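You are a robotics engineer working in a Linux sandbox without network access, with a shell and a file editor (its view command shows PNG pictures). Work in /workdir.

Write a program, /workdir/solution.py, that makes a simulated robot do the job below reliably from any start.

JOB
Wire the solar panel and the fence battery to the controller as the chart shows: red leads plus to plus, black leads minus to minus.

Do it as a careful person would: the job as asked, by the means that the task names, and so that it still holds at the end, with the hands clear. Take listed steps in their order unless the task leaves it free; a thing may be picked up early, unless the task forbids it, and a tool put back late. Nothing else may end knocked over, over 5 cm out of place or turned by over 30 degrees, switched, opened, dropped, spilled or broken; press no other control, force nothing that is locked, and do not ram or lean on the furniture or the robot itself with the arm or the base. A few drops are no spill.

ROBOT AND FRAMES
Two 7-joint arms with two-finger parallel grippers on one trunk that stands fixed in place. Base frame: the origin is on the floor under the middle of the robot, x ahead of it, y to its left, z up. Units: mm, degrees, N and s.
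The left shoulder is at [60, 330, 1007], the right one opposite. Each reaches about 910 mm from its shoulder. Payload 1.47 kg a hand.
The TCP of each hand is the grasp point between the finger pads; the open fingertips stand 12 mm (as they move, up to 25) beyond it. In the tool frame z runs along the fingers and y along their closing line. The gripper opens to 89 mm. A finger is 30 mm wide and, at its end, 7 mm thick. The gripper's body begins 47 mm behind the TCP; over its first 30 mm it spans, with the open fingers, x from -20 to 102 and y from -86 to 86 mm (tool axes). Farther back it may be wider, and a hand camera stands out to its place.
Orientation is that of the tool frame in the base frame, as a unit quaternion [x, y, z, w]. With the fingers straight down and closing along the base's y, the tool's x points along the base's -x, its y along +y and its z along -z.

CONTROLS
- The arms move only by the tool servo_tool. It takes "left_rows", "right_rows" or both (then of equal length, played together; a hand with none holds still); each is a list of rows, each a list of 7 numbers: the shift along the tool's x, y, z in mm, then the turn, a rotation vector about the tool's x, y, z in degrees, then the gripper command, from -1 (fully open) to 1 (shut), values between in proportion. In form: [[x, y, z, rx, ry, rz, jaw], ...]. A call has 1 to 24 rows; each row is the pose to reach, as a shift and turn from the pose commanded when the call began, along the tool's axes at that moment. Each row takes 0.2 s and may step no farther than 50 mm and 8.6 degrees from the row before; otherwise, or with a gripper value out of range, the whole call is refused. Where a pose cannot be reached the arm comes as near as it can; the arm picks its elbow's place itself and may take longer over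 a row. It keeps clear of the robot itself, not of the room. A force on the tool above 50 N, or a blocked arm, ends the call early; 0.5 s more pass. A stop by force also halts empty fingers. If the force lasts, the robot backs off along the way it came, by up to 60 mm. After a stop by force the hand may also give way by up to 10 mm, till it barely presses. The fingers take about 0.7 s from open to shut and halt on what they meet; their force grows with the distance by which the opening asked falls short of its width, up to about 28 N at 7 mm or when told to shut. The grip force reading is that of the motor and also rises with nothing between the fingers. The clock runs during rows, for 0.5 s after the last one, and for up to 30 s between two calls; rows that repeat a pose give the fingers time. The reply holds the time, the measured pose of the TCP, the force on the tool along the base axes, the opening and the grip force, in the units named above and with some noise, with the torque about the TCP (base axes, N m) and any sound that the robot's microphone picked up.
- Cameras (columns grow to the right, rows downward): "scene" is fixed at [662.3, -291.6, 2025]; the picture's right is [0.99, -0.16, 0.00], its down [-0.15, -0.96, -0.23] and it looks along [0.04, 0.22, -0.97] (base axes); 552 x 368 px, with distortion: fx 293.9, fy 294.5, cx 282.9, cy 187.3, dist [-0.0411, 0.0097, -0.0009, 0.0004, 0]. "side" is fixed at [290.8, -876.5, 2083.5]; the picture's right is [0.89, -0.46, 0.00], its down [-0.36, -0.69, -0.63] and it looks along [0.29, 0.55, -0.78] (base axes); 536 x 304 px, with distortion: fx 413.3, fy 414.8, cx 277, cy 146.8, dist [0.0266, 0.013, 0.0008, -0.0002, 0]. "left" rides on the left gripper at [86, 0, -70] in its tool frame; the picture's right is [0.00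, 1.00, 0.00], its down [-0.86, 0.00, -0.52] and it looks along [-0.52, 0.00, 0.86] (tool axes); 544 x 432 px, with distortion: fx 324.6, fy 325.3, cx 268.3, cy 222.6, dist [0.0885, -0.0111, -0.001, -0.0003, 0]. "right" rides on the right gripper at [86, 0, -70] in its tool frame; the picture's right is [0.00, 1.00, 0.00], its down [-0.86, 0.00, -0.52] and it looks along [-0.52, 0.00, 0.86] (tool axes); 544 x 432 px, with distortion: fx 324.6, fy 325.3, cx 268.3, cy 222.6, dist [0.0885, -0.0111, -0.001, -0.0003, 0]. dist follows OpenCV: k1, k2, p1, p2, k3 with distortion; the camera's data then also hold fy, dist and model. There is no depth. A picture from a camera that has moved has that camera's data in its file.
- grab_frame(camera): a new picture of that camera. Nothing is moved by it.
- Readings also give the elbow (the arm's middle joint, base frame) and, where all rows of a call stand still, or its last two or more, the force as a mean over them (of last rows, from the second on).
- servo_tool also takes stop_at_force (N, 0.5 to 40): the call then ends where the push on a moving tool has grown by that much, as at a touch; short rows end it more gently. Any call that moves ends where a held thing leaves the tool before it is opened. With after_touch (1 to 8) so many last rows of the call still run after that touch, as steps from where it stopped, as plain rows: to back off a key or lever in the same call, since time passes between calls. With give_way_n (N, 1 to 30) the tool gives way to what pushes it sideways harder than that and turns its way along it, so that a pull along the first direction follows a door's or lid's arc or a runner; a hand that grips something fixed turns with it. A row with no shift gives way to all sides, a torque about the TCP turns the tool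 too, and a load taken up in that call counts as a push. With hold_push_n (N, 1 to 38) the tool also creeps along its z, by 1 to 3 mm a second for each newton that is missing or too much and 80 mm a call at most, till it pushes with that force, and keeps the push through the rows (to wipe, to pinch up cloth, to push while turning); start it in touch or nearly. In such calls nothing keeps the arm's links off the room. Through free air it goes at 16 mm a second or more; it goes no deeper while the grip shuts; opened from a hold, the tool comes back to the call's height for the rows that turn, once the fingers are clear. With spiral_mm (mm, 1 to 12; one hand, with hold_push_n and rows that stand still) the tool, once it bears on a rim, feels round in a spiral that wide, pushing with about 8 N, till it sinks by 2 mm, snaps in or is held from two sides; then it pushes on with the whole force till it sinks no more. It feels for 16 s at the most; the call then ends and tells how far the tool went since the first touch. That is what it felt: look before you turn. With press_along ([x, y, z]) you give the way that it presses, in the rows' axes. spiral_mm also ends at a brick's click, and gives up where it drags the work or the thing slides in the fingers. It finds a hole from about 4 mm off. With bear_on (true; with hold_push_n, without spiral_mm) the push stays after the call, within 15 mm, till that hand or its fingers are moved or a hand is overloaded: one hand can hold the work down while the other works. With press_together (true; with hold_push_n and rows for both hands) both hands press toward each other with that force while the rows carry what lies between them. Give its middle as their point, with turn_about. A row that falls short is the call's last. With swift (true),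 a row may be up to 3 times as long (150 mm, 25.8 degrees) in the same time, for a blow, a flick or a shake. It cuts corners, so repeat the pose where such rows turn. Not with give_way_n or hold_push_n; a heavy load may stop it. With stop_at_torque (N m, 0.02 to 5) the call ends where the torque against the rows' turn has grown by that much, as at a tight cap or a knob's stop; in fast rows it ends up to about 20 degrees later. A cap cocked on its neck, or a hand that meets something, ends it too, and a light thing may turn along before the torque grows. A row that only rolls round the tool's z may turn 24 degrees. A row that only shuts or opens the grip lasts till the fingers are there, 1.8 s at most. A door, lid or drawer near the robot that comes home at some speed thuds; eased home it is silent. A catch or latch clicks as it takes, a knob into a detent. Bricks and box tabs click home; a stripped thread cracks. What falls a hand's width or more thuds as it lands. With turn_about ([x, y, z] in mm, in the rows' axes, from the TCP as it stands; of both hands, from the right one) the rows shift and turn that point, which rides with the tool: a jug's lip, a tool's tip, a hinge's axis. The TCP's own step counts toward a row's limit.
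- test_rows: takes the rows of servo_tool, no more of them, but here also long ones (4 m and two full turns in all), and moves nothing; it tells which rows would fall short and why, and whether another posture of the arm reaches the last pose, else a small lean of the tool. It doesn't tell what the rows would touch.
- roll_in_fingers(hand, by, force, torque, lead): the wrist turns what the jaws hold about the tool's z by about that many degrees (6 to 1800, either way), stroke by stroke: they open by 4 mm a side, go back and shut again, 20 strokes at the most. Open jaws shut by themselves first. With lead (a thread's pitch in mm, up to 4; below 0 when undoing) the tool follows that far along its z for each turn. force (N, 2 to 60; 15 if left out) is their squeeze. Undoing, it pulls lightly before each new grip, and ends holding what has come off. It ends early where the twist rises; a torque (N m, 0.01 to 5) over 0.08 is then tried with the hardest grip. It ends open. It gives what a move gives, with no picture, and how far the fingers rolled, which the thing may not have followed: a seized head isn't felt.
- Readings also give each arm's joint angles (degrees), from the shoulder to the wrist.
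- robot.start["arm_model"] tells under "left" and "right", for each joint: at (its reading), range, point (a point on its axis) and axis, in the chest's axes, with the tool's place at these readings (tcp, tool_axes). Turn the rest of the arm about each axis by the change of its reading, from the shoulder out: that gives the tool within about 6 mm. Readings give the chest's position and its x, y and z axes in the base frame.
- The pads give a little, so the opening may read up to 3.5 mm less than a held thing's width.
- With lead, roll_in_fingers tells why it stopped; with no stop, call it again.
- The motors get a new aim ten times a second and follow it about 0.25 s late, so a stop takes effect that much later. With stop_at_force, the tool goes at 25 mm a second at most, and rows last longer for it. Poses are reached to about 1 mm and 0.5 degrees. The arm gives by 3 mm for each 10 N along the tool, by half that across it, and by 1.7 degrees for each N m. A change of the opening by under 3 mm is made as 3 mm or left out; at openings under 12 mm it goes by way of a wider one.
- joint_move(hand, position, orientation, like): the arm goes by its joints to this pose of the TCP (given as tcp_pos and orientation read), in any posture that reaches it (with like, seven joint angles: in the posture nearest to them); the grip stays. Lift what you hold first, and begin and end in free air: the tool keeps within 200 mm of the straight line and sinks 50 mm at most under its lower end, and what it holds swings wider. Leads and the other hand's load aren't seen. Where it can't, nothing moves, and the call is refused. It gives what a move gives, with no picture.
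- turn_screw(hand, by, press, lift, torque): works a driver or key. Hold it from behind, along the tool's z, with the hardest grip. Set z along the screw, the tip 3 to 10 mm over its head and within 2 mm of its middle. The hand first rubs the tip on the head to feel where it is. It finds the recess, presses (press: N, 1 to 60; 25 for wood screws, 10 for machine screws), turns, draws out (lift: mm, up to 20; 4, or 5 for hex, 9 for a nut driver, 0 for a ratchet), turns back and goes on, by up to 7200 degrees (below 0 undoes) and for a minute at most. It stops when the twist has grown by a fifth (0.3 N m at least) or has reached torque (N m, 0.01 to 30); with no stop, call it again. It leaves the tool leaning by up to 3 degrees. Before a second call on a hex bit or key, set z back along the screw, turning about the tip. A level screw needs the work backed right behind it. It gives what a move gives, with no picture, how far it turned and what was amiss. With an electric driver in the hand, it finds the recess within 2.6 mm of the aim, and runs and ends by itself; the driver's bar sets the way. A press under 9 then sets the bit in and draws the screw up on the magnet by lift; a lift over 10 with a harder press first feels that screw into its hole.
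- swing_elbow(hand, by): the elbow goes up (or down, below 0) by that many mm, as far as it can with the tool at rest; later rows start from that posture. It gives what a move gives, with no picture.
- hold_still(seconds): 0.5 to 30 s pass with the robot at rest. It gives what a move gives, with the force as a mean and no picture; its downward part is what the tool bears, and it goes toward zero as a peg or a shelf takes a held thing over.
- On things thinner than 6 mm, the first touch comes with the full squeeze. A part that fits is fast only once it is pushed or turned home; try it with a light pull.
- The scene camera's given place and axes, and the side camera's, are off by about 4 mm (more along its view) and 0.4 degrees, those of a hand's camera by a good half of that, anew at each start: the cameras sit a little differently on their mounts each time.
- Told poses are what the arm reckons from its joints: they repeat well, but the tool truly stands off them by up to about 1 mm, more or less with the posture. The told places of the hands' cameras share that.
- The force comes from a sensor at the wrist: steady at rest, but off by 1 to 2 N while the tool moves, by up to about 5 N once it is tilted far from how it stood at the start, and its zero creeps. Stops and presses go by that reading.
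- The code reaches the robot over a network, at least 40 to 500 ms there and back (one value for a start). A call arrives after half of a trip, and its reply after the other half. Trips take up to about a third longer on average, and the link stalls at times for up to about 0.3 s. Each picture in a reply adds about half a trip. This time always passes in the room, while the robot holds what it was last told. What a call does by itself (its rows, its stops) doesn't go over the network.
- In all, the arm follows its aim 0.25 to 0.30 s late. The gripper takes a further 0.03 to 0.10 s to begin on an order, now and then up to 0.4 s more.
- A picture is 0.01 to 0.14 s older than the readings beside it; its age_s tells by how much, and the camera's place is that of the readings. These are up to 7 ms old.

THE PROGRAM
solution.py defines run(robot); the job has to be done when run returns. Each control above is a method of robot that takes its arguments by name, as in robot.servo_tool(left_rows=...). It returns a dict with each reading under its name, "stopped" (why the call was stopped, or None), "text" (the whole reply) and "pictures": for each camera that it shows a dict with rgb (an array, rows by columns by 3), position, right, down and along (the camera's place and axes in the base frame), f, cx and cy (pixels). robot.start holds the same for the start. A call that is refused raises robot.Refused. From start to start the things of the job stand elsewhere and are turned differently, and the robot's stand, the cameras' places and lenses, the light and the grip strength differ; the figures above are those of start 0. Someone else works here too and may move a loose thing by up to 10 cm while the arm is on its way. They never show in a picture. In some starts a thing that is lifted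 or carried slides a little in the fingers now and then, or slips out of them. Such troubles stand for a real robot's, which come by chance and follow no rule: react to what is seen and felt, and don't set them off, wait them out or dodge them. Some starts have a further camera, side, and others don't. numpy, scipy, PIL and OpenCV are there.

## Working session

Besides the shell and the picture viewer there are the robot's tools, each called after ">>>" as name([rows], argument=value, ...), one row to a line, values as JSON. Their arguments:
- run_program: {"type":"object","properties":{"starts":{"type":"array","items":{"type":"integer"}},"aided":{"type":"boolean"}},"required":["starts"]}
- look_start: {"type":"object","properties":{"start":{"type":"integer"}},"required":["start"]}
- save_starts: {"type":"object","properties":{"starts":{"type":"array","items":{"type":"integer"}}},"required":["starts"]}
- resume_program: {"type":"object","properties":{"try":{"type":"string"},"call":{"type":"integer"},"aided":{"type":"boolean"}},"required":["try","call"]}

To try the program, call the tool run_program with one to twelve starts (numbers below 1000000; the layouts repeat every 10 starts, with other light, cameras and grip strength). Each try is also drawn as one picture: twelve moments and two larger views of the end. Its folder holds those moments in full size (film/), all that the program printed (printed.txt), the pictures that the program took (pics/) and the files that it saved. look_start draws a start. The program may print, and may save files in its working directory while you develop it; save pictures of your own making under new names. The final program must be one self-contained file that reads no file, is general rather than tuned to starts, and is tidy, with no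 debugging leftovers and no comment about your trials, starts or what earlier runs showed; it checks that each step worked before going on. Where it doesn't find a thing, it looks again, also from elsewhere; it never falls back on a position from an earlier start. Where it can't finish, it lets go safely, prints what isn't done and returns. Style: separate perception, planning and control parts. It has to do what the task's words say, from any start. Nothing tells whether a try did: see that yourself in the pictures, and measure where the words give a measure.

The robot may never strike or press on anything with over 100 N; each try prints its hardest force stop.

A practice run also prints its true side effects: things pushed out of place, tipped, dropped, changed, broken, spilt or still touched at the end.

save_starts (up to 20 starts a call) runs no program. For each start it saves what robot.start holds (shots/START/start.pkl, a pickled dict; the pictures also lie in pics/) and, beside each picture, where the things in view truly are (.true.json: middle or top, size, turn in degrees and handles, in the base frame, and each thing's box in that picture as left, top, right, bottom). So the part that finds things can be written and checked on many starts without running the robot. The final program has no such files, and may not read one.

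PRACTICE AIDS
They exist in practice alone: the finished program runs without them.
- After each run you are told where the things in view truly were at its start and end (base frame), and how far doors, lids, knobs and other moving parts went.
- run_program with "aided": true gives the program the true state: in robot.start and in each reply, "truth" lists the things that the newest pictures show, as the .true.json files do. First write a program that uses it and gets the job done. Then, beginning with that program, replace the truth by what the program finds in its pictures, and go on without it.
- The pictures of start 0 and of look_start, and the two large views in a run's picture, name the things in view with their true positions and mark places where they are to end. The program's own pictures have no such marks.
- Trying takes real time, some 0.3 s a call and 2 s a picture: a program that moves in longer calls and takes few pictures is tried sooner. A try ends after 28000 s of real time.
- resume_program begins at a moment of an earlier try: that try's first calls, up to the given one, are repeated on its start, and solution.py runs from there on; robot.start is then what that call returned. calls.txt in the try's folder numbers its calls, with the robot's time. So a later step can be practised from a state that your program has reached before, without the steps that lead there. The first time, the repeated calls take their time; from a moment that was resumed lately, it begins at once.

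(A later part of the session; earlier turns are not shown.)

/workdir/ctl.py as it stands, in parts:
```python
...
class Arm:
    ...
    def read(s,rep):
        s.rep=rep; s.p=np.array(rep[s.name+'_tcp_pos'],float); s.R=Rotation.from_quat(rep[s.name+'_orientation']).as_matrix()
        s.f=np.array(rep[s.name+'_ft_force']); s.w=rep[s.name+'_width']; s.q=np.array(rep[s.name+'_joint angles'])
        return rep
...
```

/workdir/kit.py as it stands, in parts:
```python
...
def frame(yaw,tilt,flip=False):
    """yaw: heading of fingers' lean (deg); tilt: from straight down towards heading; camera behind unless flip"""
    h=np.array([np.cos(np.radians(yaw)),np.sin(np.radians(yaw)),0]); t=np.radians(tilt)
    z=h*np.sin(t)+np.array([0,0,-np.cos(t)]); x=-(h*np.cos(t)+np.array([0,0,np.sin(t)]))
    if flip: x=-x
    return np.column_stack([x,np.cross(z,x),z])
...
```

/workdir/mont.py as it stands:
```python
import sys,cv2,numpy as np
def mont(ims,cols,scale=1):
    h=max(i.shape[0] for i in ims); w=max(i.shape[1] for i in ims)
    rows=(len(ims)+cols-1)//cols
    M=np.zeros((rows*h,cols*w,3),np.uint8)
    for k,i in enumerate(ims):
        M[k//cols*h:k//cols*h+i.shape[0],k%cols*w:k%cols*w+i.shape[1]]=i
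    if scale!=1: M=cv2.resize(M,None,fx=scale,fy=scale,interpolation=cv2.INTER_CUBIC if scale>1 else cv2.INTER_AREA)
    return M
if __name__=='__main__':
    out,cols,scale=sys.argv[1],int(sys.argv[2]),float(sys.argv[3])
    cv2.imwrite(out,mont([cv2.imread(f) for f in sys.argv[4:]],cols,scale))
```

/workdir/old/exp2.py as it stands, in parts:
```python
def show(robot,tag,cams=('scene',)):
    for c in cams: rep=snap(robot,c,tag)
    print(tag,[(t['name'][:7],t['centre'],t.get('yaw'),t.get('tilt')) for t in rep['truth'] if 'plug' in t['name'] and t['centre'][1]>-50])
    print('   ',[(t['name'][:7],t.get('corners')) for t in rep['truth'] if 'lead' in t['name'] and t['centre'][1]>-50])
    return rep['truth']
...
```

View /workdir/view/a.png

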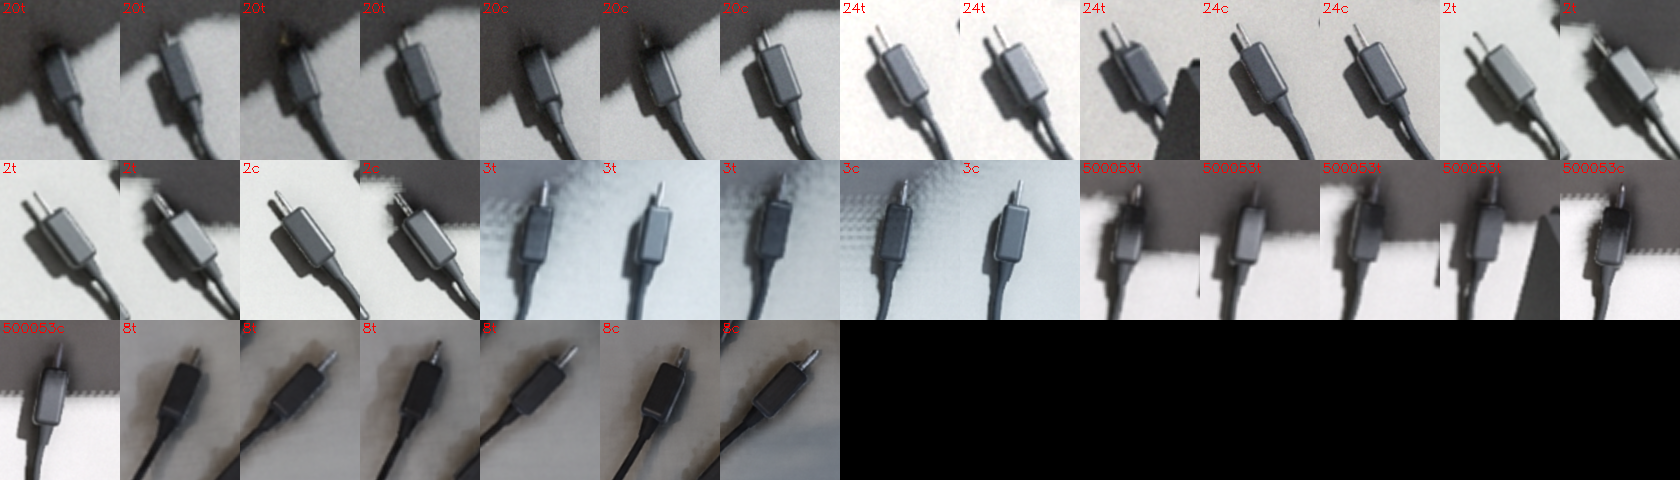

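```bash
mkdir -p /workdir/src && cd /workdir/src && cat > a_parts.py <<'E'
"""Wire the solar panel and the fence battery to the charge controller.

The parts, in order: dimensions and geometry, perception (pictures to poses),
planning (poses to grasps, pushes and paths), control (arm motions) and the job.
Lengths are in mm, angles in degrees, forces in N, all in the robot's base frame.
"""
import itertools
from dataclasses import dataclass

import cv2
import numpy as np
from scipy.spatial.transform import Rotation

# ============================================================================
# Dimensions and geometry
# ============================================================================

UP = np.array([0.0, 0.0, 1.0])
LEFT, RIGHT = 1, -1

SOCKET_HEIGHT = 38.0        # of every socket's axis over the bench
SOCKET_PITCH = 45.0         # plus (red disc, on the left) to minus (black disc)
CONTROLLER_PAIR = 52.5      # from the controller's middle to that of either socket pair
BATTERY_SIZE = (98.0, 151.0, 106.0)
PLUG_WIDTH = 14.0
PLUG_NOSE = 13.0            # from a plug's middle to the front of its body
PLUG_TIP = 27.0             # ... to the tip of its pin, and back to the end of its boot
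CORD_WIDTH = 4.5
CORD_LENGTH = 345.0

CAMERA_PLACE = np.array([86.0, 0.0, -70.0])     # in the tool frame
CAMERA_TILT = 31.0                              # tool tilt at which the camera looks straight down
FULL_OPENING = 89.0


def direction(heading):
    """The level unit vector of a heading, or of each in an array."""
    angle = np.radians(heading)
    return np.stack([np.cos(angle), np.sin(angle), np.zeros_like(angle)], axis=-1)


def heading_of(vector):
    return np.degrees(np.arctan2(vector[..., 1], vector[..., 0]))


def wrapped(angle):
    return (angle + 180.0) % 360.0 - 180.0


def level_frame(heading):
    return np.column_stack([direction(heading), direction(heading + 90.0), UP])


def level_distance(a, b):
    return np.linalg.norm((np.asarray(a) - b)[..., :2], axis=-1)


def at_height(point, height):
    return np.array([point[0], point[1], height])


def make_boxes(*extents):
    """Boxes from (x0, x1, y0, y1, z0, z1), each as its middle and three half axes."""
    spans = np.array(extents, float).reshape(-1, 3, 2)
    halves = np.abs(spans[..., 1] - spans[..., 0]) / 2
    return np.concatenate([spans.mean(axis=2)[:, None], halves[:, None] * np.eye(3)], axis=1)


def placed(boxes, origin, frame):
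    moved = boxes @ frame.T
    moved[:, 0] += origin
    return moved


def corners(boxes):
    signs = np.array(list(itertools.product((-1, 1), repeat=3)))
    return boxes[:, :1] + signs @ boxes[:, 1:]


def box_gap(first, second):
    """The least gap between two sets of boxes, by separating axes; below 0 they overlap."""
    a, b = np.broadcast_arrays(first[:, None], second[None])
    crossed = np.cross(a[:, :, 1:, None], b[:, :, None, 1:]).reshape(*a.shape[:2], 9, 3)
    axes = np.concatenate([a[:, :, 1:], b[:, :, 1:], crossed], axis=2)
    axes /= np.linalg.norm(axes, axis=-1, keepdims=True) + 1e-9
    along = np.abs(np.concatenate([a[:, :, :1] - b[:, :, :1], a[:, :, 1:], b[:, :, 1:]], axis=2)
                   @ axes.swapaxes(2, 3))
    return (along[:, :, 0] - along[:, :, 1:].sum(axis=2)).max(axis=-1).min()


def point_gaps(points, boxes):
    """Each point's distance from the nearest box."""
    halves = np.linalg.norm(boxes[:, 1:], axis=-1)
    local = np.einsum('nbj,bij->nbi', points[:, None] - boxes[:, 0], boxes[:, 1:]) / halves
    return np.linalg.norm(np.maximum(np.abs(local) - halves, 0), axis=-1).min(axis=1)


def fingertip_reach(opening):
    """How far the fingertips stand beyond the TCP."""
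    return 25.0 - 12.5 * (max(opening - 31.0, 0.0) / 58.0) ** 2


def hand_boxes(opening):
    """The hand's shape in the tool frame; the four finger boxes come first."""
    inner, tip = opening / 2, fingertip_reach(opening)
    fingers, links = [], []
    for side in (1, -1):
        fingers += [(-15, 15, side * inner, side * (inner + 7), tip - 10, tip),
                    (-16, 16, side * inner, side * (inner + 15), tip - 45, tip - 10)]
    for spread, low, high in ((31, -20, -28), (42, -28, -36), (52, -36, -65)):
        half = min(inner + spread, 86)
        links.append((-16, 16, -half, half, high, low))
    return make_boxes(*fingers, *links, (-30, 30, -52, 52, -80, -47), (-60, 40, -52, 52, -250, -80),
                      (65, 104, -18, 18, -95, -47))


DEVICE_SHAPES = {   # x into the socket face, y to the left of its middle, z from the bench
    'controller': make_boxes((0, 90, -111, 111, 0, 90), (25, 65, -130, 130, 0, 8)),
    'panel': make_boxes((0, 60, -56, 56, 0, 90), (10, 50, -75, 75, 0, 8), (50, 115, -78, 78, 0, 90),
                        (115, 180, -78, 78, 0, 150), (180, 250, -78, 78, 0, 215)),
    'battery': make_boxes((0, BATTERY_SIZE[0], -BATTERY_SIZE[1] / 2, BATTERY_SIZE[1] / 2, 0, BATTERY_SIZE[2])),
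}
PLUG_SHAPE = make_boxes((-15, PLUG_NOSE, -7, 7, -7, 7), (-PLUG_TIP, PLUG_TIP, -4, 4, -4, 4))


@dataclass
class Plug:
    """A plug's middle, and the heading in which its pin points."""
    middle: np.ndarray
    heading: float
    score: float = 0.0

    @property
    def boot(self):
        return self.middle - PLUG_TIP * direction(self.heading)

    @property
    def boxes(self):
        return placed(PLUG_SHAPE, self.middle, level_frame(self.heading))


@dataclass
class Lead:
    """The plugs of a lead that lie loose, and its cord as a row of points from the first one."""
    plugs: list
    cord: np.ndarray
    score: float = 0.0

    @property
    def points(self):
        tips = [plug.middle + k * direction(plug.heading) for plug in self.plugs for k in (-12, 8, 24)]
        return np.vstack([self.cord, tips])


@dataclass
class Socket:
    """The mouth of a socket, and the heading in which a plug goes in."""
    mouth: np.ndarray
    heading: float
    colour: str

    @property
    def seated_plug(self):
        return Plug(self.mouth - PLUG_NOSE * direction(self.heading), self.heading)


@dataclass
class Device:
    """A box with sockets: the middle of its socket face at their height, and the heading into it."""
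    kind: str
    face: np.ndarray
    heading: float

    @property
    def boxes(self):
        return placed(DEVICE_SHAPES[self.kind], self.face - SOCKET_HEIGHT * UP, level_frame(self.heading))

    def socket(self, colour, pair=0):
        """The plus (red) or minus (black) socket; on the controller, of its LEFT or RIGHT pair."""
        offset = pair * CONTROLLER_PAIR + (0.5 if colour == 'red' else -0.5) * SOCKET_PITCH
        return Socket(self.face + offset * direction(self.heading + 90.0), self.heading, colour)


E
cat > b_perception.py <<'E'
# ============================================================================
# Perception
# ============================================================================

class View:
    """One picture with its camera, the colour cues drawn from it and what the fingers hide."""

    def __init__(self, picture, fingers):
        self.position = np.array(picture['position'], float)
        self.axes = np.array([picture['right'], picture['down'], picture['along']], float)
        self.axes /= np.linalg.norm(self.axes, axis=1, keepdims=True)
        self.focal = np.array([picture['f'], picture.get('fy', picture['f'])])
        self.centre = np.array([picture['cx'], picture['cy']])
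        self.distortion = np.array(picture.get('dist', np.zeros(5)), float)
        r, g, b = cv2.split(cv2.GaussianBlur(np.asarray(picture['rgb'], np.float32), (0, 0), 0.6))
        total = r + g + b + 30
        self.light = np.log(np.maximum(r, np.maximum(g, b)) + 10)
        self.red = (r - np.maximum(g, b)) / total
        self.yellow = (np.minimum(r, g) - b) / total
        self.green = (g - r) / total
        self.clear = self.clear_of(fingers, np.ones_like(r))

    def project(self, points):
        local = (points - self.position) @ self.axes.T
        plane = np.clip(local[..., :2] / np.maximum(local[..., 2:], 1.0), -1.5, 1.5)
        x, y = plane[..., 0], plane[..., 1]
        k1, k2, p1, p2, k3 = self.distortion
        r2 = x * x + y * y
        radial = 1 + r2 * (k1 + r2 * (k2 + r2 * k3))
        bent = np.stack([x * radial + 2 * p1 * x * y + p2 * (r2 + 2 * x * x),
                         y * radial + 2 * p2 * x * y + p1 * (r2 + 2 * y * y)], axis=-1)
        return bent * self.focal + self.centre

    def point_at(self, pixel, height):
        """Where a pixel's ray meets a level plane."""
        plane = ((np.asarray(pixel, float) - self.centre) / self.focal).reshape(1, 1, 2)
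        ray = np.append(cv2.undistortPoints(plane, np.eye(3), self.distortion).ravel(), 1.0) @ self.axes
        return self.position + ray * (height - self.position[2]) / ray[2]

    def sample(self, points, *images):
        """The images' values where an array (rows, columns, 3) of points shows; 0 outside the picture."""
        pixels = self.project(points).astype(np.float32)
        return [cv2.remap(image, pixels, None, cv2.INTER_LINEAR) for image in images]

    def clear_of(self, boxes, clear=None):
        """A mask that is 1 where neither the fingers nor these boxes show."""
        clear = (self.clear if clear is None else clear).copy()
        for outline in self.project(corners(boxes)):
            cv2.fillConvexPoly(clear, cv2.convexHull(np.round(outline).astype(np.int32)), 0)
        return cv2.erode(clear, np.ones((3, 3)), borderValue=0)

    def blobs(self, mask, least):
        """The middles of a mask's patches of at least so many pixels, the largest first."""
        _, _, stats, middles = cv2.connectedComponentsWithStats((mask & (self.clear > 0)).astype(np.uint8))
        areas = stats[1:, cv2.CC_STAT_AREA]
        return [middles[1 + i] for i in np.argsort(-areas) if areas[i] >= least]


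def spread(poses, local):
    """Model points at each of many poses (x, y, z, heading): an array (poses, points, 3)."""
    ahead, left = direction(poses[:, 3])[:, None], direction(poses[:, 3] + 90.0)[:, None]
    return poses[:, None, :3] + local[:, :1] * ahead + local[:, 1:2] * left + local[:, 2:] * UP


def best_pose(score, pose, steps, counts):
    """The best of a grid of poses around one, with so many steps to each side, and its score."""
    offsets = [step * np.arange(-count, count + 1) for step, count in zip(steps, counts)]
    poses = np.asarray(pose, float) + np.stack(np.meshgrid(*offsets), axis=-1).reshape(-1, len(steps))
    scores = score(poses)
    return poses[scores.argmax()], scores.max()


def polished(score, pose, steps, rounds=3):
    """A pose refined on ever finer grids, and its score; a step of 0 keeps that coordinate."""
    steps = np.array(steps, float)
    for _ in range(rounds):
        pose, value = best_pose(score, pose, steps, np.where(steps > 0, 2, 0))
        steps /= 2
    return pose, value


# ---- Sockets and devices ---------------------------------------------------

DISC_RADIUS = 15.0
DISC_RIM = np.array([(0, np.sin(a), np.cos(a)) for a in np.radians(np.arange(30, 331, 20))])
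PAIR_DISCS = (('red', SOCKET_PITCH / 2), ('black', -SOCKET_PITCH / 2))


def disc_score(views, discs, band):
    """A score, 0 to 1, for poses of a face: how clearly the rims of its discs show."""
    def score(poses):
        total = 0.0
        for view, (colour, offset) in itertools.product(views, discs):
            cue = view.red / 0.15 if colour == 'red' else view.light / -0.45
            (inner, seen_in), (outer, seen_out) = (
                view.sample(spread(poses, DISC_RIM * (DISC_RADIUS + k * band) + (0, offset, 0)), cue, view.clear)
                for k in (-1, 1))
            total += (np.tanh(inner - outer) * seen_in * seen_out).mean(axis=1)
        return total / (len(views) * len(discs))
    return score


def socket_pairs(view, heights):
    """The poses (x, y, z, heading) of all red discs in a view that have a black one to their right."""
    coarse, fine = disc_score([view], PAIR_DISCS, 3.5), disc_score([view], PAIR_DISCS, 1.5)
    pairs = []
    for pixel in view.blobs(view.red > 0.15, 40)[:20]:
        poses = np.array([[*(view.point_at(pixel, z) - PAIR_DISCS[0][1] * direction(heading + 90.0)), heading]
                          for z in heights for heading in np.arange(-180.0, 180.0, 5.0)])
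        facing = np.einsum('ij,ij->i', poses[:, :3] - view.position, direction(poses[:, 3])) > 30
        pose, _ = polished(coarse, poses[(coarse(poses) * facing).argmax()], (1.5, 1.5, 0, 3), 2)
        pose, value = polished(fine, pose, (0.8, 0.8, 0, 1.5), 2)
        if value > 0.55:
            pairs.append((value, pose))
    return [pose for _, pose in sorted(pairs, key=lambda pair: -pair[0])]


def device_behind(view, pose):
    """The device that a socket pair belongs to, told by its colours; None if they are unclear."""
    def colours(points):
        return view.sample(spread(pose[None], np.array(points, float)), view.yellow, view.green, view.clear)

    yellow, _, seen = colours([(0, y, z) for y in (-45, 0, 45) for z in (-22, -10, 5)])
    if np.median(yellow) > 0.1:
        return Device('battery', pose[:3], pose[3])
    greens = {}
    for pair in (LEFT, 0, RIGHT):
        _, green, seen = colours([(x, y - pair * 100, 50) for x in (6, 12, 18) for y in (-12, 0, 12)])
        greens[pair] = np.median(green) > 0.05 if seen.min() > 0.5 else None
    if greens[0] is None or (greens[0] and bool(greens[LEFT]) == bool(greens[RIGHT])):
        return None
    if not greens[0]:
        return Device('panel', pose[:3], pose[3])
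    pair = LEFT if greens[LEFT] else RIGHT
    return Device('controller', pose[:3] - pair * CONTROLLER_PAIR * direction(pose[3] + 90.0), pose[3])


def fitted_device(device, views, free_height=False):
    """A device's pose refined on all its discs in several views."""
    pairs = (LEFT, RIGHT) if device.kind == 'controller' else (0,)
    discs = [(colour, pair * CONTROLLER_PAIR + offset) for pair in pairs for colour, offset in PAIR_DISCS]
    pose = [*device.face, device.heading]
    for band, size in ((3.5, 2.0), (1.5, 0.8)):
        pose, _ = polished(disc_score(views, discs, band), pose, (size, size, size * free_height, size))
    return Device(device.kind, pose[:3], pose[3])


def find_devices(views, heights):
    """The devices that the views show, by kind. Given several socket heights to try, it measures that too."""
    found = {}
    for view in views:
        for pose in socket_pairs(view, heights):
            device = device_behind(view, pose)
            if device is not None:
                found.setdefault(device.kind, device)
    return {kind: fitted_device(device, views, len(heights) > 1) for kind, device in found.items()}


def find_socket(view, socket):
    """A free socket's pose refined from a near view; None if it is not about where it should be."""
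    discs = [(socket.colour, 0.0)]
    pose, _ = best_pose(disc_score([view], discs, 3.0), [*socket.mouth, socket.heading], (1.5, 2, 0, 0), (5, 6, 0, 0))
    pose, value = polished(disc_score([view], discs, 1.5), pose, (0.8, 0.8, 0, 0))
    return Socket(pose[:3], socket.heading, socket.colour) if value > 0.45 else None


def yellow_spot(view, height):
    """The place of the largest yellow patch in a view, or None."""
    patches = view.blobs(view.yellow > 0.15, 150)
    return view.point_at(patches[0], height) if patches else None


E
cd .. && cat > tdev.py <<'E'
import pickle,glob,time
exec(open('src/a_parts.py').read()+open('src/b_perception.py').read())
def mkview(pic,w=89):
    ax=np.array([pic['right'],pic['down'],pic['along']],float)
    T=np.array([[0,1,0],[-.857,0,-.515],[-.515,0,.857]]); R=ax.T@T
    p=np.array(pic['position'])-R@CAMERA_PLACE
    return View(pic,placed(hand_boxes(w)[:4],p,R))
DS=sorted(glob.glob('runs/00[69]*'))
if __name__=='__main__':
  for d in DS:
    L=pickle.load(open(d+'/log.pkl','rb')); out=d[5:]
    for arm in('left','right'):
        V=[mkview(p) for tag,cam,p,r in L if tag=='dev' and cam==arm]
        t0=time.time(); F=find_devices(V,np.arange(718,840,8.) if arm=='left' else [778.])
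        b=[t for tag,cam,p,r in L for t in r['truth'] if 'batt' in t['name']][0]
        tr={'controller':([700,40,778],0),'panel':([700,243,778],0),'battery':(np.array([*b['centre'][:2],778])-49*direction(b['yaw']+90),b['yaw']+90)}
        out+=' |'+''.join(' %s %s %.1f'%(k[0],np.round(v.face-tr[k][0],1),v.heading-tr[k][1]) for k,v in sorted(F.items()))+' %.1fs'%(time.time()-t0)
    print(out)
E
python tdev.py
```

```text
006_start2 | 0.2s | c [ 2.  -2.2  0. ] -0.7 0.1s
006_start3 | 0.2s | 0.1s
009_start1047 | b [ 9.1 -3.5 -0.7] 1.8 0.3s | 0.1s
009_start11 | b [ 6.8 -6.3 -6.5] 1.4 c [ 2.  -1.6 -1.8] 0.7 p [  8.5   2.  -12.3] -0.3 0.4s | 0.1s
009_start15 | b [  7.7 -12.7 -18.6] 0.0 c [ 4.1 -2.1 -3.3] 0.4 p [ 8.7  2.2 -9.8] -0.4 0.4s | c [2.6 2.5 0. ] -0.6 0.1s
009_start19 | 0.3s | 0.1s
009_start20 | 0.2s | 0.0s
009_start24 | 0.2s | 0.0s
009_start26 | b [ 8.7 -5.3 -4.8] 0.7 c [ 2.9 -2.1  0.8] 0.5 p [ 7.6  1.  -6.8] -0.4 0.4s | 0.1s
009_start28 | c [  9.9  -5.7 -10.4] 0.8 p [ 14.1  -1.3 -15.8] -0.6 0.4s | 0.0s
009_start32 | c [ 6.8  2.1 -2. ] 0.5 0.3s | c [3.1 1.9 0. ] -1.4 0.1s
009_start500053 | c [ 3.9 -2.6 -7. ] -0.3 0.3s | 0.0s
009_start500056 | b [ 6.6 -4.8 -5.9] 1.8 c [ 4.1 -2.8 -5.3] 0.2 0.4s | 0.1s
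009_start8 | c [ 6.9 -5.3 -7.8] 0.5 0.3s | b [-0.3 -4.3  0. ] 0.8 c [-0.3  0.6  0. ] -0.6 0.1s
```

```bash
cd /workdir && python - <<'E'
from tdev import *
from mont import mont
ims=[]
for d in ['009_start8','009_start26','009_start20']:
    L=pickle.load(open('runs/'+d+'/log.pkl','rb'))
    b=[t for tag,cam,p,r in L for t in r['truth'] if 'batt' in t['name']][0]
    S=[(p,cam) for tag,cam,p,r in L if tag=='sock']
    for (p,cam),pose in zip(S,[[700,70,778,0],[700,243,778,0],[*(np.array([*b['centre'][:2],778])-49*direction(b['yaw']+90)),b['yaw']+90]]):
        v=mkview(p); Z,Y=np.meshgrid(np.arange(75,-45,-.4),np.arange(100,-100,-.4),indexing='ij')
        P=spread(np.array([pose],float),np.stack([Z*0,Y,Z],-1).reshape(-1,3)).reshape(*Z.shape,3)
        im=v.sample(P,p['rgb'])[0][...,::-1].copy()
        for y in([22.5,-22.5] if pose[1]!=70 else [45,0,-60]): cv2.circle(im,(int((100-y)/.4),int(75/.4)),int(15/.4),(0,255,0),1)
        for z in(-38,52,68): cv2.line(im,(0,int((75-z)/.4)),(30,int((75-z)/.4)),(0,255,0),1)
        ims.append(im)
cv2.imwrite('view/a.png',mont(ims,3,1))
E
```

```text
(no output)
```

View /workdir/view/a.png

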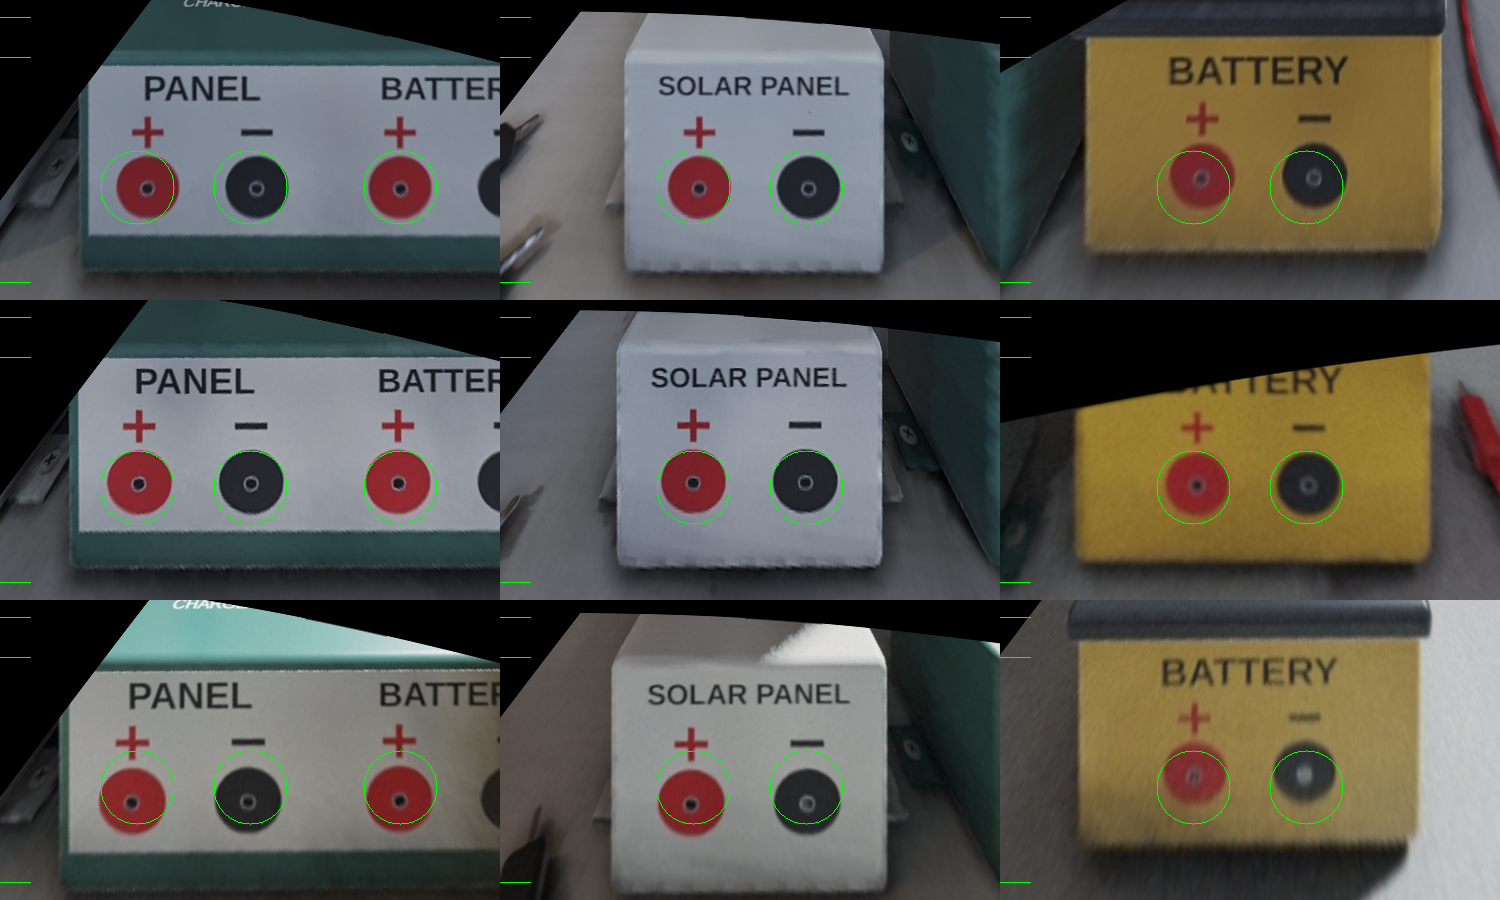

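```bash
cd /workdir && sed -i 's/^DISC_RADIUS = 15.0/DISC_RADIUS = 13.0/' src/b_perception.py && sed -i "s/-49\*direction/-47.5*direction/" tdev.py && python tdev.py
```

```text
006_start2 | c [ 4.8 -1.1 -2.7] 0.0 p [ 6.   0.1 -4.3] -0.4 0.3s | b [ 0.6 -2.7  0. ] -0.2 c [ 1.7 -1.8  0. ] 0.1 0.1s
006_start3 | b [0.6 5.5 2.7] 0.1 c [ 2.3  2.3 -2.1] 0.2 p [ 4.7  3.1 -6.2] -0.1 0.4s | b [-1.8  3.4  0. ] -0.6 c [-0.9 -3.1  0. ] 0.6 0.1s
009_start1047 | b [ 8.3 -3.  -3.6] 0.2 c [ 5.1  0.2 -1.4] 0.3 p [ 6.5  1.5 -4. ] 0.3 0.4s | b [-0.3 -0.4  0. ] 0.0 c [-1.1 -1.   0. ] 0.3 0.1s
009_start11 | b [0.2 0.2 0.7] 0.5 c [ 0.2  0.4 -0.6] 0.3 p [ 1.7  1.3 -3.3] 0.3 0.4s | b [-4.3  1.9  0. ] 0.0 c [-3.9  2.6  0. ] -0.2 0.1s
009_start15 | b [ 4.  -5.4 -9.2] 0.2 c [ 2.4  0.2 -2.1] 0.0 p [ 3.8  1.5 -4. ] -0.2 0.5s | b [1.1 0.5 0. ] 0.1 c [1.5 1.7 0. ] -0.1 0.1s
009_start19 | b [ 1.1  2.5 -4.2] 0.0 c [-1.6  2.7 -2.7] 0.5 p [ 0.2  3.3 -6.7] 0.5 0.4s | b [0.3 0.9 0. ] -0.5 c [-0.3  0.7  0. ] -0.3 0.1s
009_start20 | c [-1.4  1.3 -2.4] 0.4 p [-0.5  2.4 -4.5] 0.2 0.4s | b [0.7 1.2 0. ] 0.2 c [0.2 2.1 0. ] -0.9 0.1s
009_start24 | c [ 4.3 -0.3 -0.2] 0.3 p [ 7.2  1.1 -4.4] 0.1 0.3s | b [ 1.7 -0.6  0. ] -1.0 c [ 1.8 -0.8  0. ] -0.1 0.1s
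009_start26 | b [-2.   4.1  7.2] 0.6 c [1.3 0.  1.6] 0.0 p [ 4.3  0.9 -2.6] -0.1 0.5s | b [ 0.3 -1.1  0. ] 0.2 c [-0.2 -1.6  0. ] -0.3 0.1s
009_start28 | b [ 5.3 -4.  -3.8] 0.6 c [ 6.7 -3.8 -7.1] 0.3 p [ 11.3  -1.9 -13.1] 0.3 0.4s | b [ 2.6 -2.9  0. ] 0.2 c [ 1.6 -2.8  0. ] -0.2 0.1s
009_start32 | c [ 4.6  1.9 -0.9] 0.3 p [ 7.7  3.1 -4.5] 0.0 0.4s | b [4.1 0.9 0. ] 0.2 c [3.2 1.4 0. ] -0.3 0.1s
009_start500053 | b [ 1.  -1.1 -4.9] -0.7 c [ 1.5 -1.5 -5. ] -0.3 p [ 3.2 -0.4 -6.1] -0.7 0.4s | b [-1.2  5.5  0. ] -0.2 c [-2.7  4.   0. ] 0.0 0.1s
009_start500056 | b [ 2.1  0.4 -3.2] 0.2 c [ 1.9 -0.9 -3.5] 0.0 p [ 2.7  0.1 -4.4] -0.3 0.5s | b [-3.4  3.8  0. ] 0.1 c [-2.9  2.2  0. ] 0.0 0.1s
009_start8 | b [ 1.1 -0.8  0.7] 0.5 c [ 4.5 -3.1 -5.9] 0.0 p [  9.1  -1.  -11.7] 0.0 0.4s | b [-1.6 -2.9  0. ] 0.1 c [-1.3 -0.1  0. ] -0.2 0.1s
```

```bash
cd /workdir && python - <<'E'
from tdev import *
from mont import mont
ims=[]
for d in ['009_start8','009_start26','009_start20']:
    L=pickle.load(open('runs/'+d+'/log.pkl','rb'))
    p=[p for tag,cam,p,r in L if tag=='dev' and cam=='left'][0]
    ims.append(cv2.resize(p['rgb'][250:,:,::-1],None,fx=1.5,fy=1.5))
    p=[p for tag,cam,p,r in L if tag=='top' and cam=='right'][1]
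    ims.append(cv2.resize(p['rgb'][250:,:,::-1],None,fx=1.5,fy=1.5))
cv2.imwrite('view/a.png',mont(ims,2,1))
s=pickle.load(open('shots/0/start.pkl','rb')); p=s['pictures']['left']; print({k:v for k,v in p.items() if k!='rgb'})
R=Rotation.from_quat(s['left_orientation']).as_matrix(); print(R.T@(np.array(p['position'])-s['left_tcp_pos']), np.array([p['right'],p['down'],p['along']])@R)
for n in (1,2,3,11):
    s=pickle.load(open(f'shots/{n}/start.pkl','rb')); p=s['pictures']['left']
    R=Rotation.from_quat(s['left_orientation']).as_matrix(); print(R.T@(np.array(p['position'])-s['left_tcp_pos']), (np.array([p['along']])@R).round(4),p['f'],p['cx'],s['left_width'])
E
```

```text
{'position': array([ 342. ,  175.4, 1123.5]), 'right': array([0.0081, 1.    , 0.0069]), 'down': array([ 0.8556, -0.0105,  0.5176]), 'along': array([ 0.5177,  0.0017, -0.8556]), 'f': 324.6, 'cx': 268.3, 'cy': 222.6, 'fy': 325.3, 'dist': array([ 0.0885, -0.0111, -0.001 , -0.0003,  0.    ]), 'model': 'radial', 'age_s': 0.041}
[ 8.63615055e+01 -4.06394310e-02 -6.95725428e+01] [[-0.00210964  1.00005021 -0.00288969]
 [-0.8566749  -0.00329614 -0.51591532]
 [-0.51597853  0.00137656  0.85663983]]
[ 85.73902866   0.7        -69.42866097] [[-5.171e-01 -5.000e-04  8.560e-01]] 324.6 268.3 88.8
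[ 86.4  -0.7 -69.4] [[-0.5163  0.001   0.8565]] 324.6 268.3 88.8
[ 84.93902972   0.33902972 -69.42972194] [[-0.5192 -0.0016  0.8547]] 324.6 268.3 88.8
[ 85.66182854  -0.9        -69.17146183] [[-5.155e-01  2.000e-04  8.568e-01]] 324.6 268.3 88.7
```

View /workdir/view/a.png

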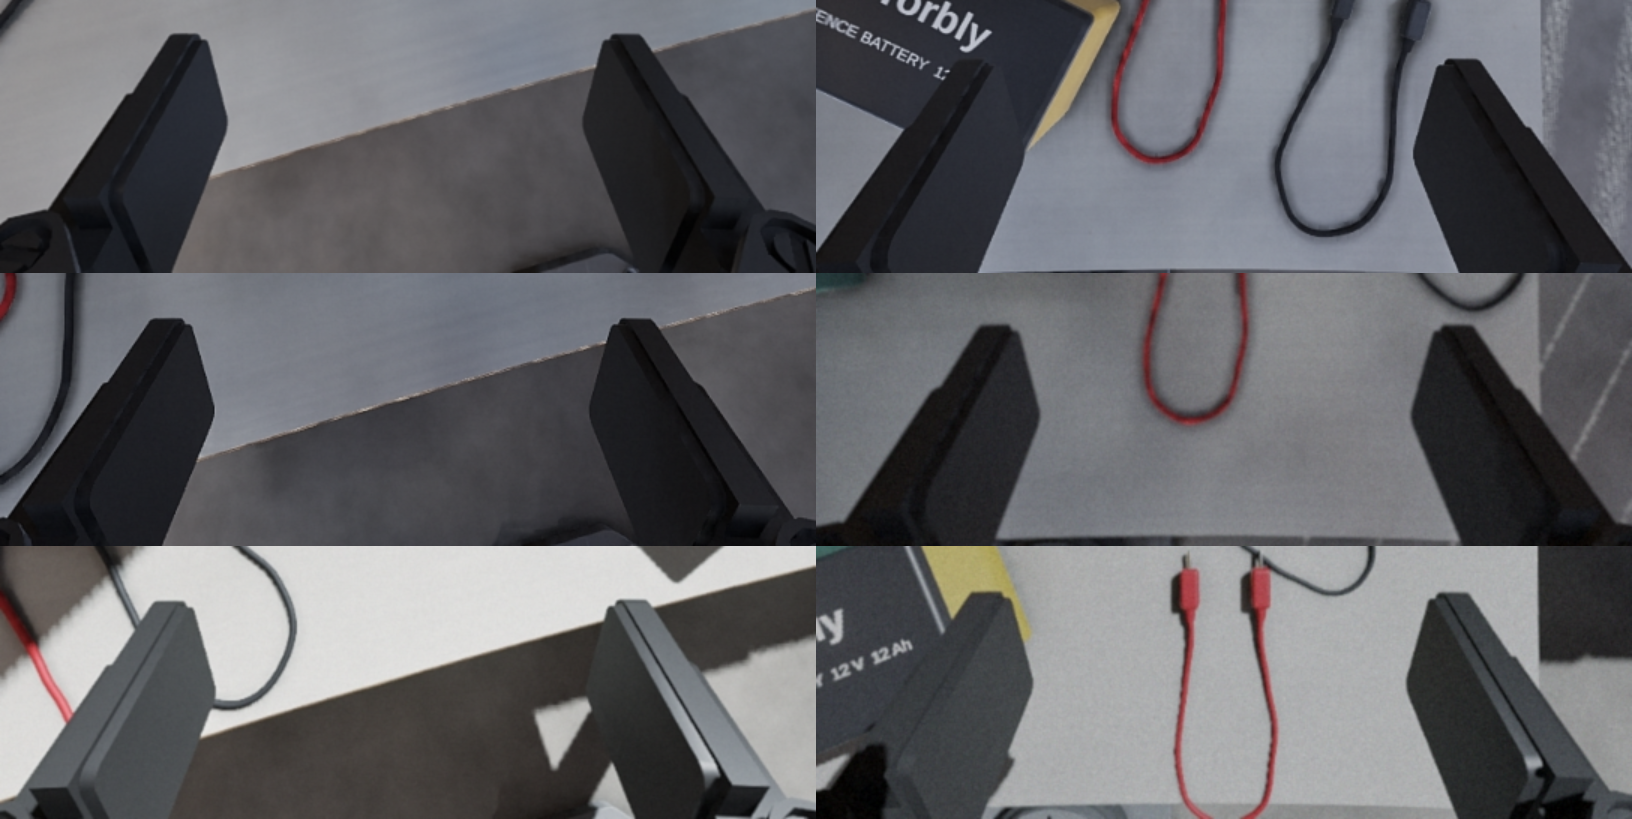

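```bash
cd /workdir && python - <<'E'
s=open('src/b_perception.py').read()
s=s.replace('''    """One picture with its camera, the colour cues drawn from it and what the fingers hide."""

    def __init__(self, picture, fingers):
        self.position = np.array(picture['position'], float)
''','''    """A hand camera's picture, the colour cues drawn from it and what the fingers hide."""

    def __init__(self, picture, tcp, tool, opening, mount_error):
        self.tcp, self.tool = tcp, tool
        self.position = picture['position'] + tool @ mount_error
''')
s=s.replace("self.clear = self.clear_of(fingers, np.ones_like(r))","self.clear = np.ones_like(r)\n        self.clear = self.clear_of(placed(hand_boxes(opening)[:4], tcp, tool))")
s=s.replace('''    def clear_of(self, boxes, clear=None):''','''    def clear_of(self, boxes):''').replace("clear = (self.clear if clear is None else clear).copy()","clear = self.clear.copy()")
s=s.replace('''# ---- Sockets and devices''','''def outline(*edges):
    """Points along straight edges (start, end, outward normal, count), and the normal at each."""
    points = np.vstack([np.linspace(start, end, count) for start, end, _, count in edges])
    normals = np.vstack([np.tile(normal, (count, 1)) for _, _, normal, count in edges])
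    return points, normals.astype(float)


# ---- The camera's place on its mount ---------------------------------------

OPEN_FINGER_EDGES = outline(*[edge for s in (1, -1) for edge in (
    ((15, s * 47, 12.5), (15, s * 50, 12.5), (0, 0, 1), 6),
    ((15, s * 51.4, 11), (15, s * 51.4, 2), (0, s, 0), 6),
    ((10, s * 44.4, 12), (-10, s * 44.4, 12), (0, -s, 0), 6),
    ((-15, s * 44.4, 7), (-15, s * 44.4, -12), (0, -s, 0), 6))])


def mount_error(views):
    """How far the camera truly sits from its told place (tool frame), from where the open fingers show."""
    points, normals = OPEN_FINGER_EDGES

    def scorer(band):
        def score(errors):
            total = 0.0
            for view in views:
                inner, outer = (view.sample(view.tcp + (points + k * band * normals - errors[:, None]) @ view.tool.T,
                                            view.light)[0] for k in (-1, 1))
                total += np.tanh((outer - inner) / 0.5).mean(axis=1)
            return total / len(views)
        return score

    error, _ = best_pose(scorer(1.5), np.zeros(3), (1, 1, 1), (8, 8, 8))
    return polished(scorer(0.6), error, (0.5, 0.5, 0.5))


# ---- Sockets and devices''')
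open('src/b_perception.py','w').write(s)
s=open('tdev.py').read()
s=s.replace("def mkview(pic,w=89):","def mkview(pic,w=89,err=np.zeros(3)):").replace("return View(pic,placed(hand_boxes(w)[:4],p,R))","return View(pic,p,R,w,err)")
s=s.replace("DS=sorted","def cal(L,arm): return mount_error([mkview(p) for tag,cam,p,r in L if tag in('dev','top') and cam==arm])\nDS=sorted")
s=s.replace("        V=[mkview(p) for","        err,sc=cal(L,arm); out+=' e%s %.2f'%(err.round(1),sc); E.append(err)\n        V=[mkview(p,89,err) for").replace("  for d in DS:","  E=[]\n  for d in DS:")
s+="  print(np.mean(E,0),np.std(E,0))\n"
open('tdev.py','w').write(s)
E
python tdev.py
```

```text
006_start2 e[-2.6  0.9 -0.6] 0.67 | c [ 2.  -1.2 -3.6] 0.0 p [ 3.8 -0.1 -5.8] -0.2 0.3s e[-3.6 -1.9  5.2] 0.51 | b [-0.  -1.6  0. ] 0.4 c [-1.6 -1.7  0. ] -0.2 0.1s
006_start3 e[0.1 2.1 0.9] 0.75 | b [-0.2  4.1  3.2] 0.1 c [ 2.   0.3 -2.4] 0.2 p [ 4.9  0.9 -6.8] 0.1 0.3s e[ 2.2  0.6 -3.9] 0.54 | b [0.6 0.3 0. ] -0.5 c [ 0.8 -1.7  0. ] 0.2 0.1s
009_start1047 e[-1.4  0.1 -0.4] 0.91 | b [ 6.6 -2.1 -3.8] -0.1 c [ 3.8  0.3 -1.9] 0.3 p [ 5.5  1.7 -5. ] 0.3 0.4s e[-0.4 -0.8  1.2] 0.76 | b [-0.6  0.6  0. ] 0.2 c [-1.4 -0.5  0. ] 0.4 0.1s
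009_start11 e[-1.   0.5  2.5] 0.87 | b [ 0.5 -0.1 -0.8] 0.7 c [ 1.4 -0.5 -3.4] 0.3 p [ 1.5  0.1 -3.9] 0.3 0.4s e[0.  4.1 3.5] 0.47 | b [-2. -1.  0.] 0.0 c [-1.7 -1.6  0. ] -0.2 0.1s
009_start15 e[-1.2 -0.1  1. ] 0.92 | b [ 3.5 -4.2 -9. ] 0.2 c [ 2.3  0.4 -3.6] 0.2 p [ 4.2  1.7 -6.2] 0.0 0.4s e[-3.2  0.4  3.4] 0.85 | b [ 0.1 -0.3  0. ] 0.7 c [-1.1 -0.6  0. ] -0.1 0.1s
009_start19 e[1.5 0.2 2.1] 0.75 | b [ 3.4  1.1 -4.6] -0.1 c [ 1.2  1.4 -3.7] 0.5 p [ 2.7  2.3 -7. ] 0.2 0.4s e[-0.2  0.2  3.6] 0.70 | b [1.1 1.5 0. ] -0.2 c [0.7 0.2 0. ] -0.2 0.1s
009_start20 e[0.1 0.5 2.9] 0.75 | c [ 1.  -0.  -4.8] 0.4 p [ 1.9  1.5 -6.7] 0.5 0.3s e[-2.  -0.1  2.8] 0.60 | b [0.6 1.2 0. ] 0.2 c [-1.2  0.7  0. ] -0.8 0.1s
009_start24 e[-3.1  0.2  0. ] 0.66 | c [ 2.1  0.2 -2.3] 0.3 p [ 4.9  1.3 -6.5] 0.3 0.3s e[-4.   0.6  2.1] 0.56 | b [-0.7 -3.5  0. ] -3.0 c [-1.9 -3.2  0. ] -0.4 0.1s
009_start26 e[-2.5  0.2  2.9] 0.92 | b [0.  2.1 1.2] 0.3 c [ 1.8 -0.3 -2.2] 0.2 p [-0.6 -1.   1.2] 0.0 0.4s e[-0.4 -1.5  2.8] 0.86 | b [0.2 1.1 0. ] 0.4 c [-0.2 -0.7  0. ] -0.2 0.1s
009_start28 e[ 1.1 -2.4 -6. ] 0.92 | b [ 2.9 -0.3  0.7] 0.5 c [ 3.5 -0.3 -1.8] 0.3 p [ 5.   0.8 -3.9] 0.1 0.4s e[-1.1 -0.9  0.2] 0.85 | b [ 1.3 -2.1  0. ] 0.2 c [ 0.1 -2.7  0. ] -0.2 0.1s
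009_start32 e[-1.6  2.2 -0.5] 0.88 | c [ 2.3  0.4 -1.7] 0.3 p [ 6.6  1.5 -6.5] 0.0 0.4s e[-2.2 -0.9 -0.5] 0.90 | b [1.6 1.4 0. ] 0.0 c [0.1 0.7 0. ] -0.4 0.1s
009_start500053 e[-0.4  0.5 -1.6] 0.56 | b [-2.   1.  -1.3] -0.5 c [-0.3 -1.3 -3.9] -0.3 p [ 2.4 -0.2 -6.4] -0.7 0.3s e[ 1.9  2.4 -2.8] 0.36 | b [0.1 2.7 0. ] -0.2 c [-0.9  2.9  0. ] 0.0 0.1s
009_start500056 e[-0.2  0.  -0.2] 0.93 | b [ 1.5  0.6 -3.2] -0.1 c [ 1.3 -0.6 -3.1] 0.0 p [ 2.3  0.2 -4.4] -0.3 0.4s e[0.8 2.  0.4] 0.91 | b [-1.8  2.1  0. ] -0.3 c [-1.5  0.6  0. ] -0.0 0.1s
009_start8 e[-0.5 -0.5 -3.1] 0.93 | b [-0.1 -0.3  0.6] 0.5 c [ 1.8 -1.7 -3.8] 0.0 p [ 3.5 -0.6 -5.8] -0.1 0.4s e[-2.8  0.1  7. ] 0.82 | b [-1.2 -1.8  0. ] 0.1 c [-2.1 -2.3  0. ] -0.2 0.1s
[-0.95982143  0.32589286  0.88839286] [1.63971823 1.33310329 2.76322697]
```

```bash
cd /workdir && python - <<'E'
s=open('src/b_perception.py').read()
s=s.replace("total += np.tanh((outer - inner) / 0.5).mean(axis=1)","total += np.tanh(np.abs(outer - inner) / 0.5).mean(axis=1)")
s=s.replace('''    for band, size in ((3.5, 2.0), (1.5, 0.8)):
        pose, _ = polished(disc_score(views, discs, band), pose, (size, size, size * free_height, size))
''','''    for band, size in ((3.5, 2.0), (2.5, 1.0), (1.5, 0.8)):
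        pose, _ = polished(disc_score(views, discs, band), pose, (size, size, size * free_height, size))
''')
s=s.replace('''    for _ in range(rounds):
        pose, value = best_pose(score, pose, steps, np.where(steps > 0, 2, 0))
        steps /= 2
''','''    value = -np.inf
    for _ in range(rounds):
        for _ in range(8):
            before = value
            pose, value = best_pose(score, pose, steps, np.where(steps > 0, 2, 0))
            if value <= before:
                break
        steps /= 2
''')
open('src/b_perception.py','w').write(s)
E
python tdev.py | cut -c1-220
```

```text
006_start2 e[-3.   0.8 -0.5] 0.81 | c [ 1.8 -0.9 -3.9] 0.0 p [ 5.4  0.5 -8.7] -0.2 0.6s e[-3.6 -2.   5. ] 0.73 | b [-0.2 -1.4  0. ] 0.2 c [-1.7 -1.5  0. ] -0.2 0.2s
006_start3 e[-0.1  2.   1. ] 0.81 | b [ 4.3 -1.2 -5.8] -0.4 c [ 2.1  0.3 -2.8] 0.2 p [ 4.4  0.8 -6.4] 0.2 0.7s e[ 2.2  0.6 -3.9] 0.58 | b [0.6 0.2 0. ] -0.5 c [ 0.7 -1.7  0. ] 0.0 0.2s
009_start1047 e[-1.4  0.1 -0.4] 0.91 | b [ 6.5 -1.8 -3.6] 0.2 c [ 3.7  0.4 -1.8] 0.5 p [ 5.9  1.9 -5.4] 0.2 0.7s e[-0.4 -0.8  1.2] 0.78 | b [-0.6  0.5  0. ] 0.2 c [-1.4 -0.5  0. ] 0.5 0.2s
009_start11 e[-1.1  0.5  2.5] 0.89 | b [ 2.3 -2.  -3.6] 0.4 c [ 1.3 -0.4 -3.2] 0.2 p [ 1.7  0.3 -4.3] 0.4 0.8s e[-0.5  4.4  4. ] 0.54 | b [-2.4 -1.1  0. ] 0.0 c [-2.  -2.2  0. ] -0.2 0.2s
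009_start15 e[-1.2 -0.1  1. ] 0.92 | b [ 2.3 -1.7 -4.6] 0.4 c [ 2.4  0.3 -3.6] 0.0 p [ 4.8  1.9 -6.9] 0.0 0.8s e[-3.2  0.4  3.4] 0.86 | b [ 0.1 -0.4  0. ] 0.5 c [-1.1 -0.5  0. ] -0.2 0.2s
009_start19 e[1.1 0.1 2.5] 0.80 | b [ 3.7  1.1 -5.4] -0.0 c [ 1.   1.7 -3.8] 0.5 p [ 3.6  2.7 -8.7] 0.5 0.7s e[-0.4  0.2  3.8] 0.73 | b [0.9 1.6 0. ] -0.2 c [ 0.6 -0.   0. ] -0.2 0.2s
009_start20 e[-0.1  0.4  3. ] 0.82 | c [ 0.8  0.3 -5. ] 0.2 p [ 3.   2.1 -8.4] 0.2 0.6s e[-2.  -0.1  2.6] 0.81 | b [0.6 1.1 0. ] 0.3 c [-1.3  0.6  0. ] -0.8 0.2s
009_start24 e[-3.5  0.2  0.4] 0.76 | c [ 2.3  0.  -3. ] 0.3 p [ 6.4  1.6 -8.9] 0.5 0.6s e[-4.1  0.6  2.1] 0.71 | b [-0.2 -2.4  0. ] -0.3 c [-2.  -3.2  0. ] -0.4 0.2s
009_start26 e[-2.5  0.2  2.9] 0.92 | b [ 1.3  0.8 -0.4] 0.3 c [ 1.8 -0.3 -2.3] 0.2 p [ 4.3  0.4 -5.5] -0.2 0.8s e[-0.4 -1.5  2.8] 0.86 | b [0.3 1.  0. ] 0.4 c [-0.2 -0.6  0. ] -0.2 0.2s
009_start28 e[ 1.1 -2.4 -6. ] 0.92 | b [ 5.3 -3.4 -4.1] 0.1 c [ 3.6 -0.3 -2. ] 0.2 p [ 6.1  1.  -5.4] 0.4 0.7s e[-1.1 -0.9  0.1] 0.86 | b [ 1.3 -2.   0. ] 0.1 c [ 0.1 -2.7  0. ] -0.2 0.2s
009_start32 e[-1.6  2.2 -0.5] 0.88 | c [ 2.4  0.4 -1.8] 0.2 p [ 6.1  1.5 -5.9] 0.2 0.6s e[-2.2 -0.9 -0.5] 0.91 | b [1.7 1.5 0. ] 0.2 c [0.3 0.8 0. ] -0.4 0.2s
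009_start500053 e[-0.6  0.4 -1.6] 0.66 | b [ 0.2 -1.6 -5.9] -0.7 c [-0.3 -1.2 -4.1] -0.5 p [ 2.8  0.  -7.2] -0.7 0.7s e[ 0.6  3.1 -1. ] 0.61 | b [-0.1  2.3  0. ] -0.1 c [-1.6  1.4  0. ] 0.0 0.2s
009_start500056 e[-0.2  0.  -0.2] 0.93 | b [ 3.1 -1.5 -5. ] 0.3 c [ 1.4 -0.6 -3.2] 0.0 p [ 3.4  0.5 -5.9] -0.5 0.8s e[0.8 2.  0.4] 0.91 | b [-1.8  2.1  0. ] -0.1 c [-1.5  0.7  0. ] 0.0 0.2s
009_start8 e[-0.5 -0.5 -3.1] 0.93 | b [ 4.9 -6.5 -9.6] -0.3 c [ 1.9 -1.7 -3.9] 0.0 p [ 6.   0.1 -9.2] -0.2 0.7s e[-2.8  0.1  7. ] 0.83 | b [-1.2 -1.8  0. ] 0.0 c [-2.  -2.2  0. ] -0.2 0.2s
[-1.10267857  0.33482143  0.99553571] [1.57408334 1.405924   2.71024061]
```

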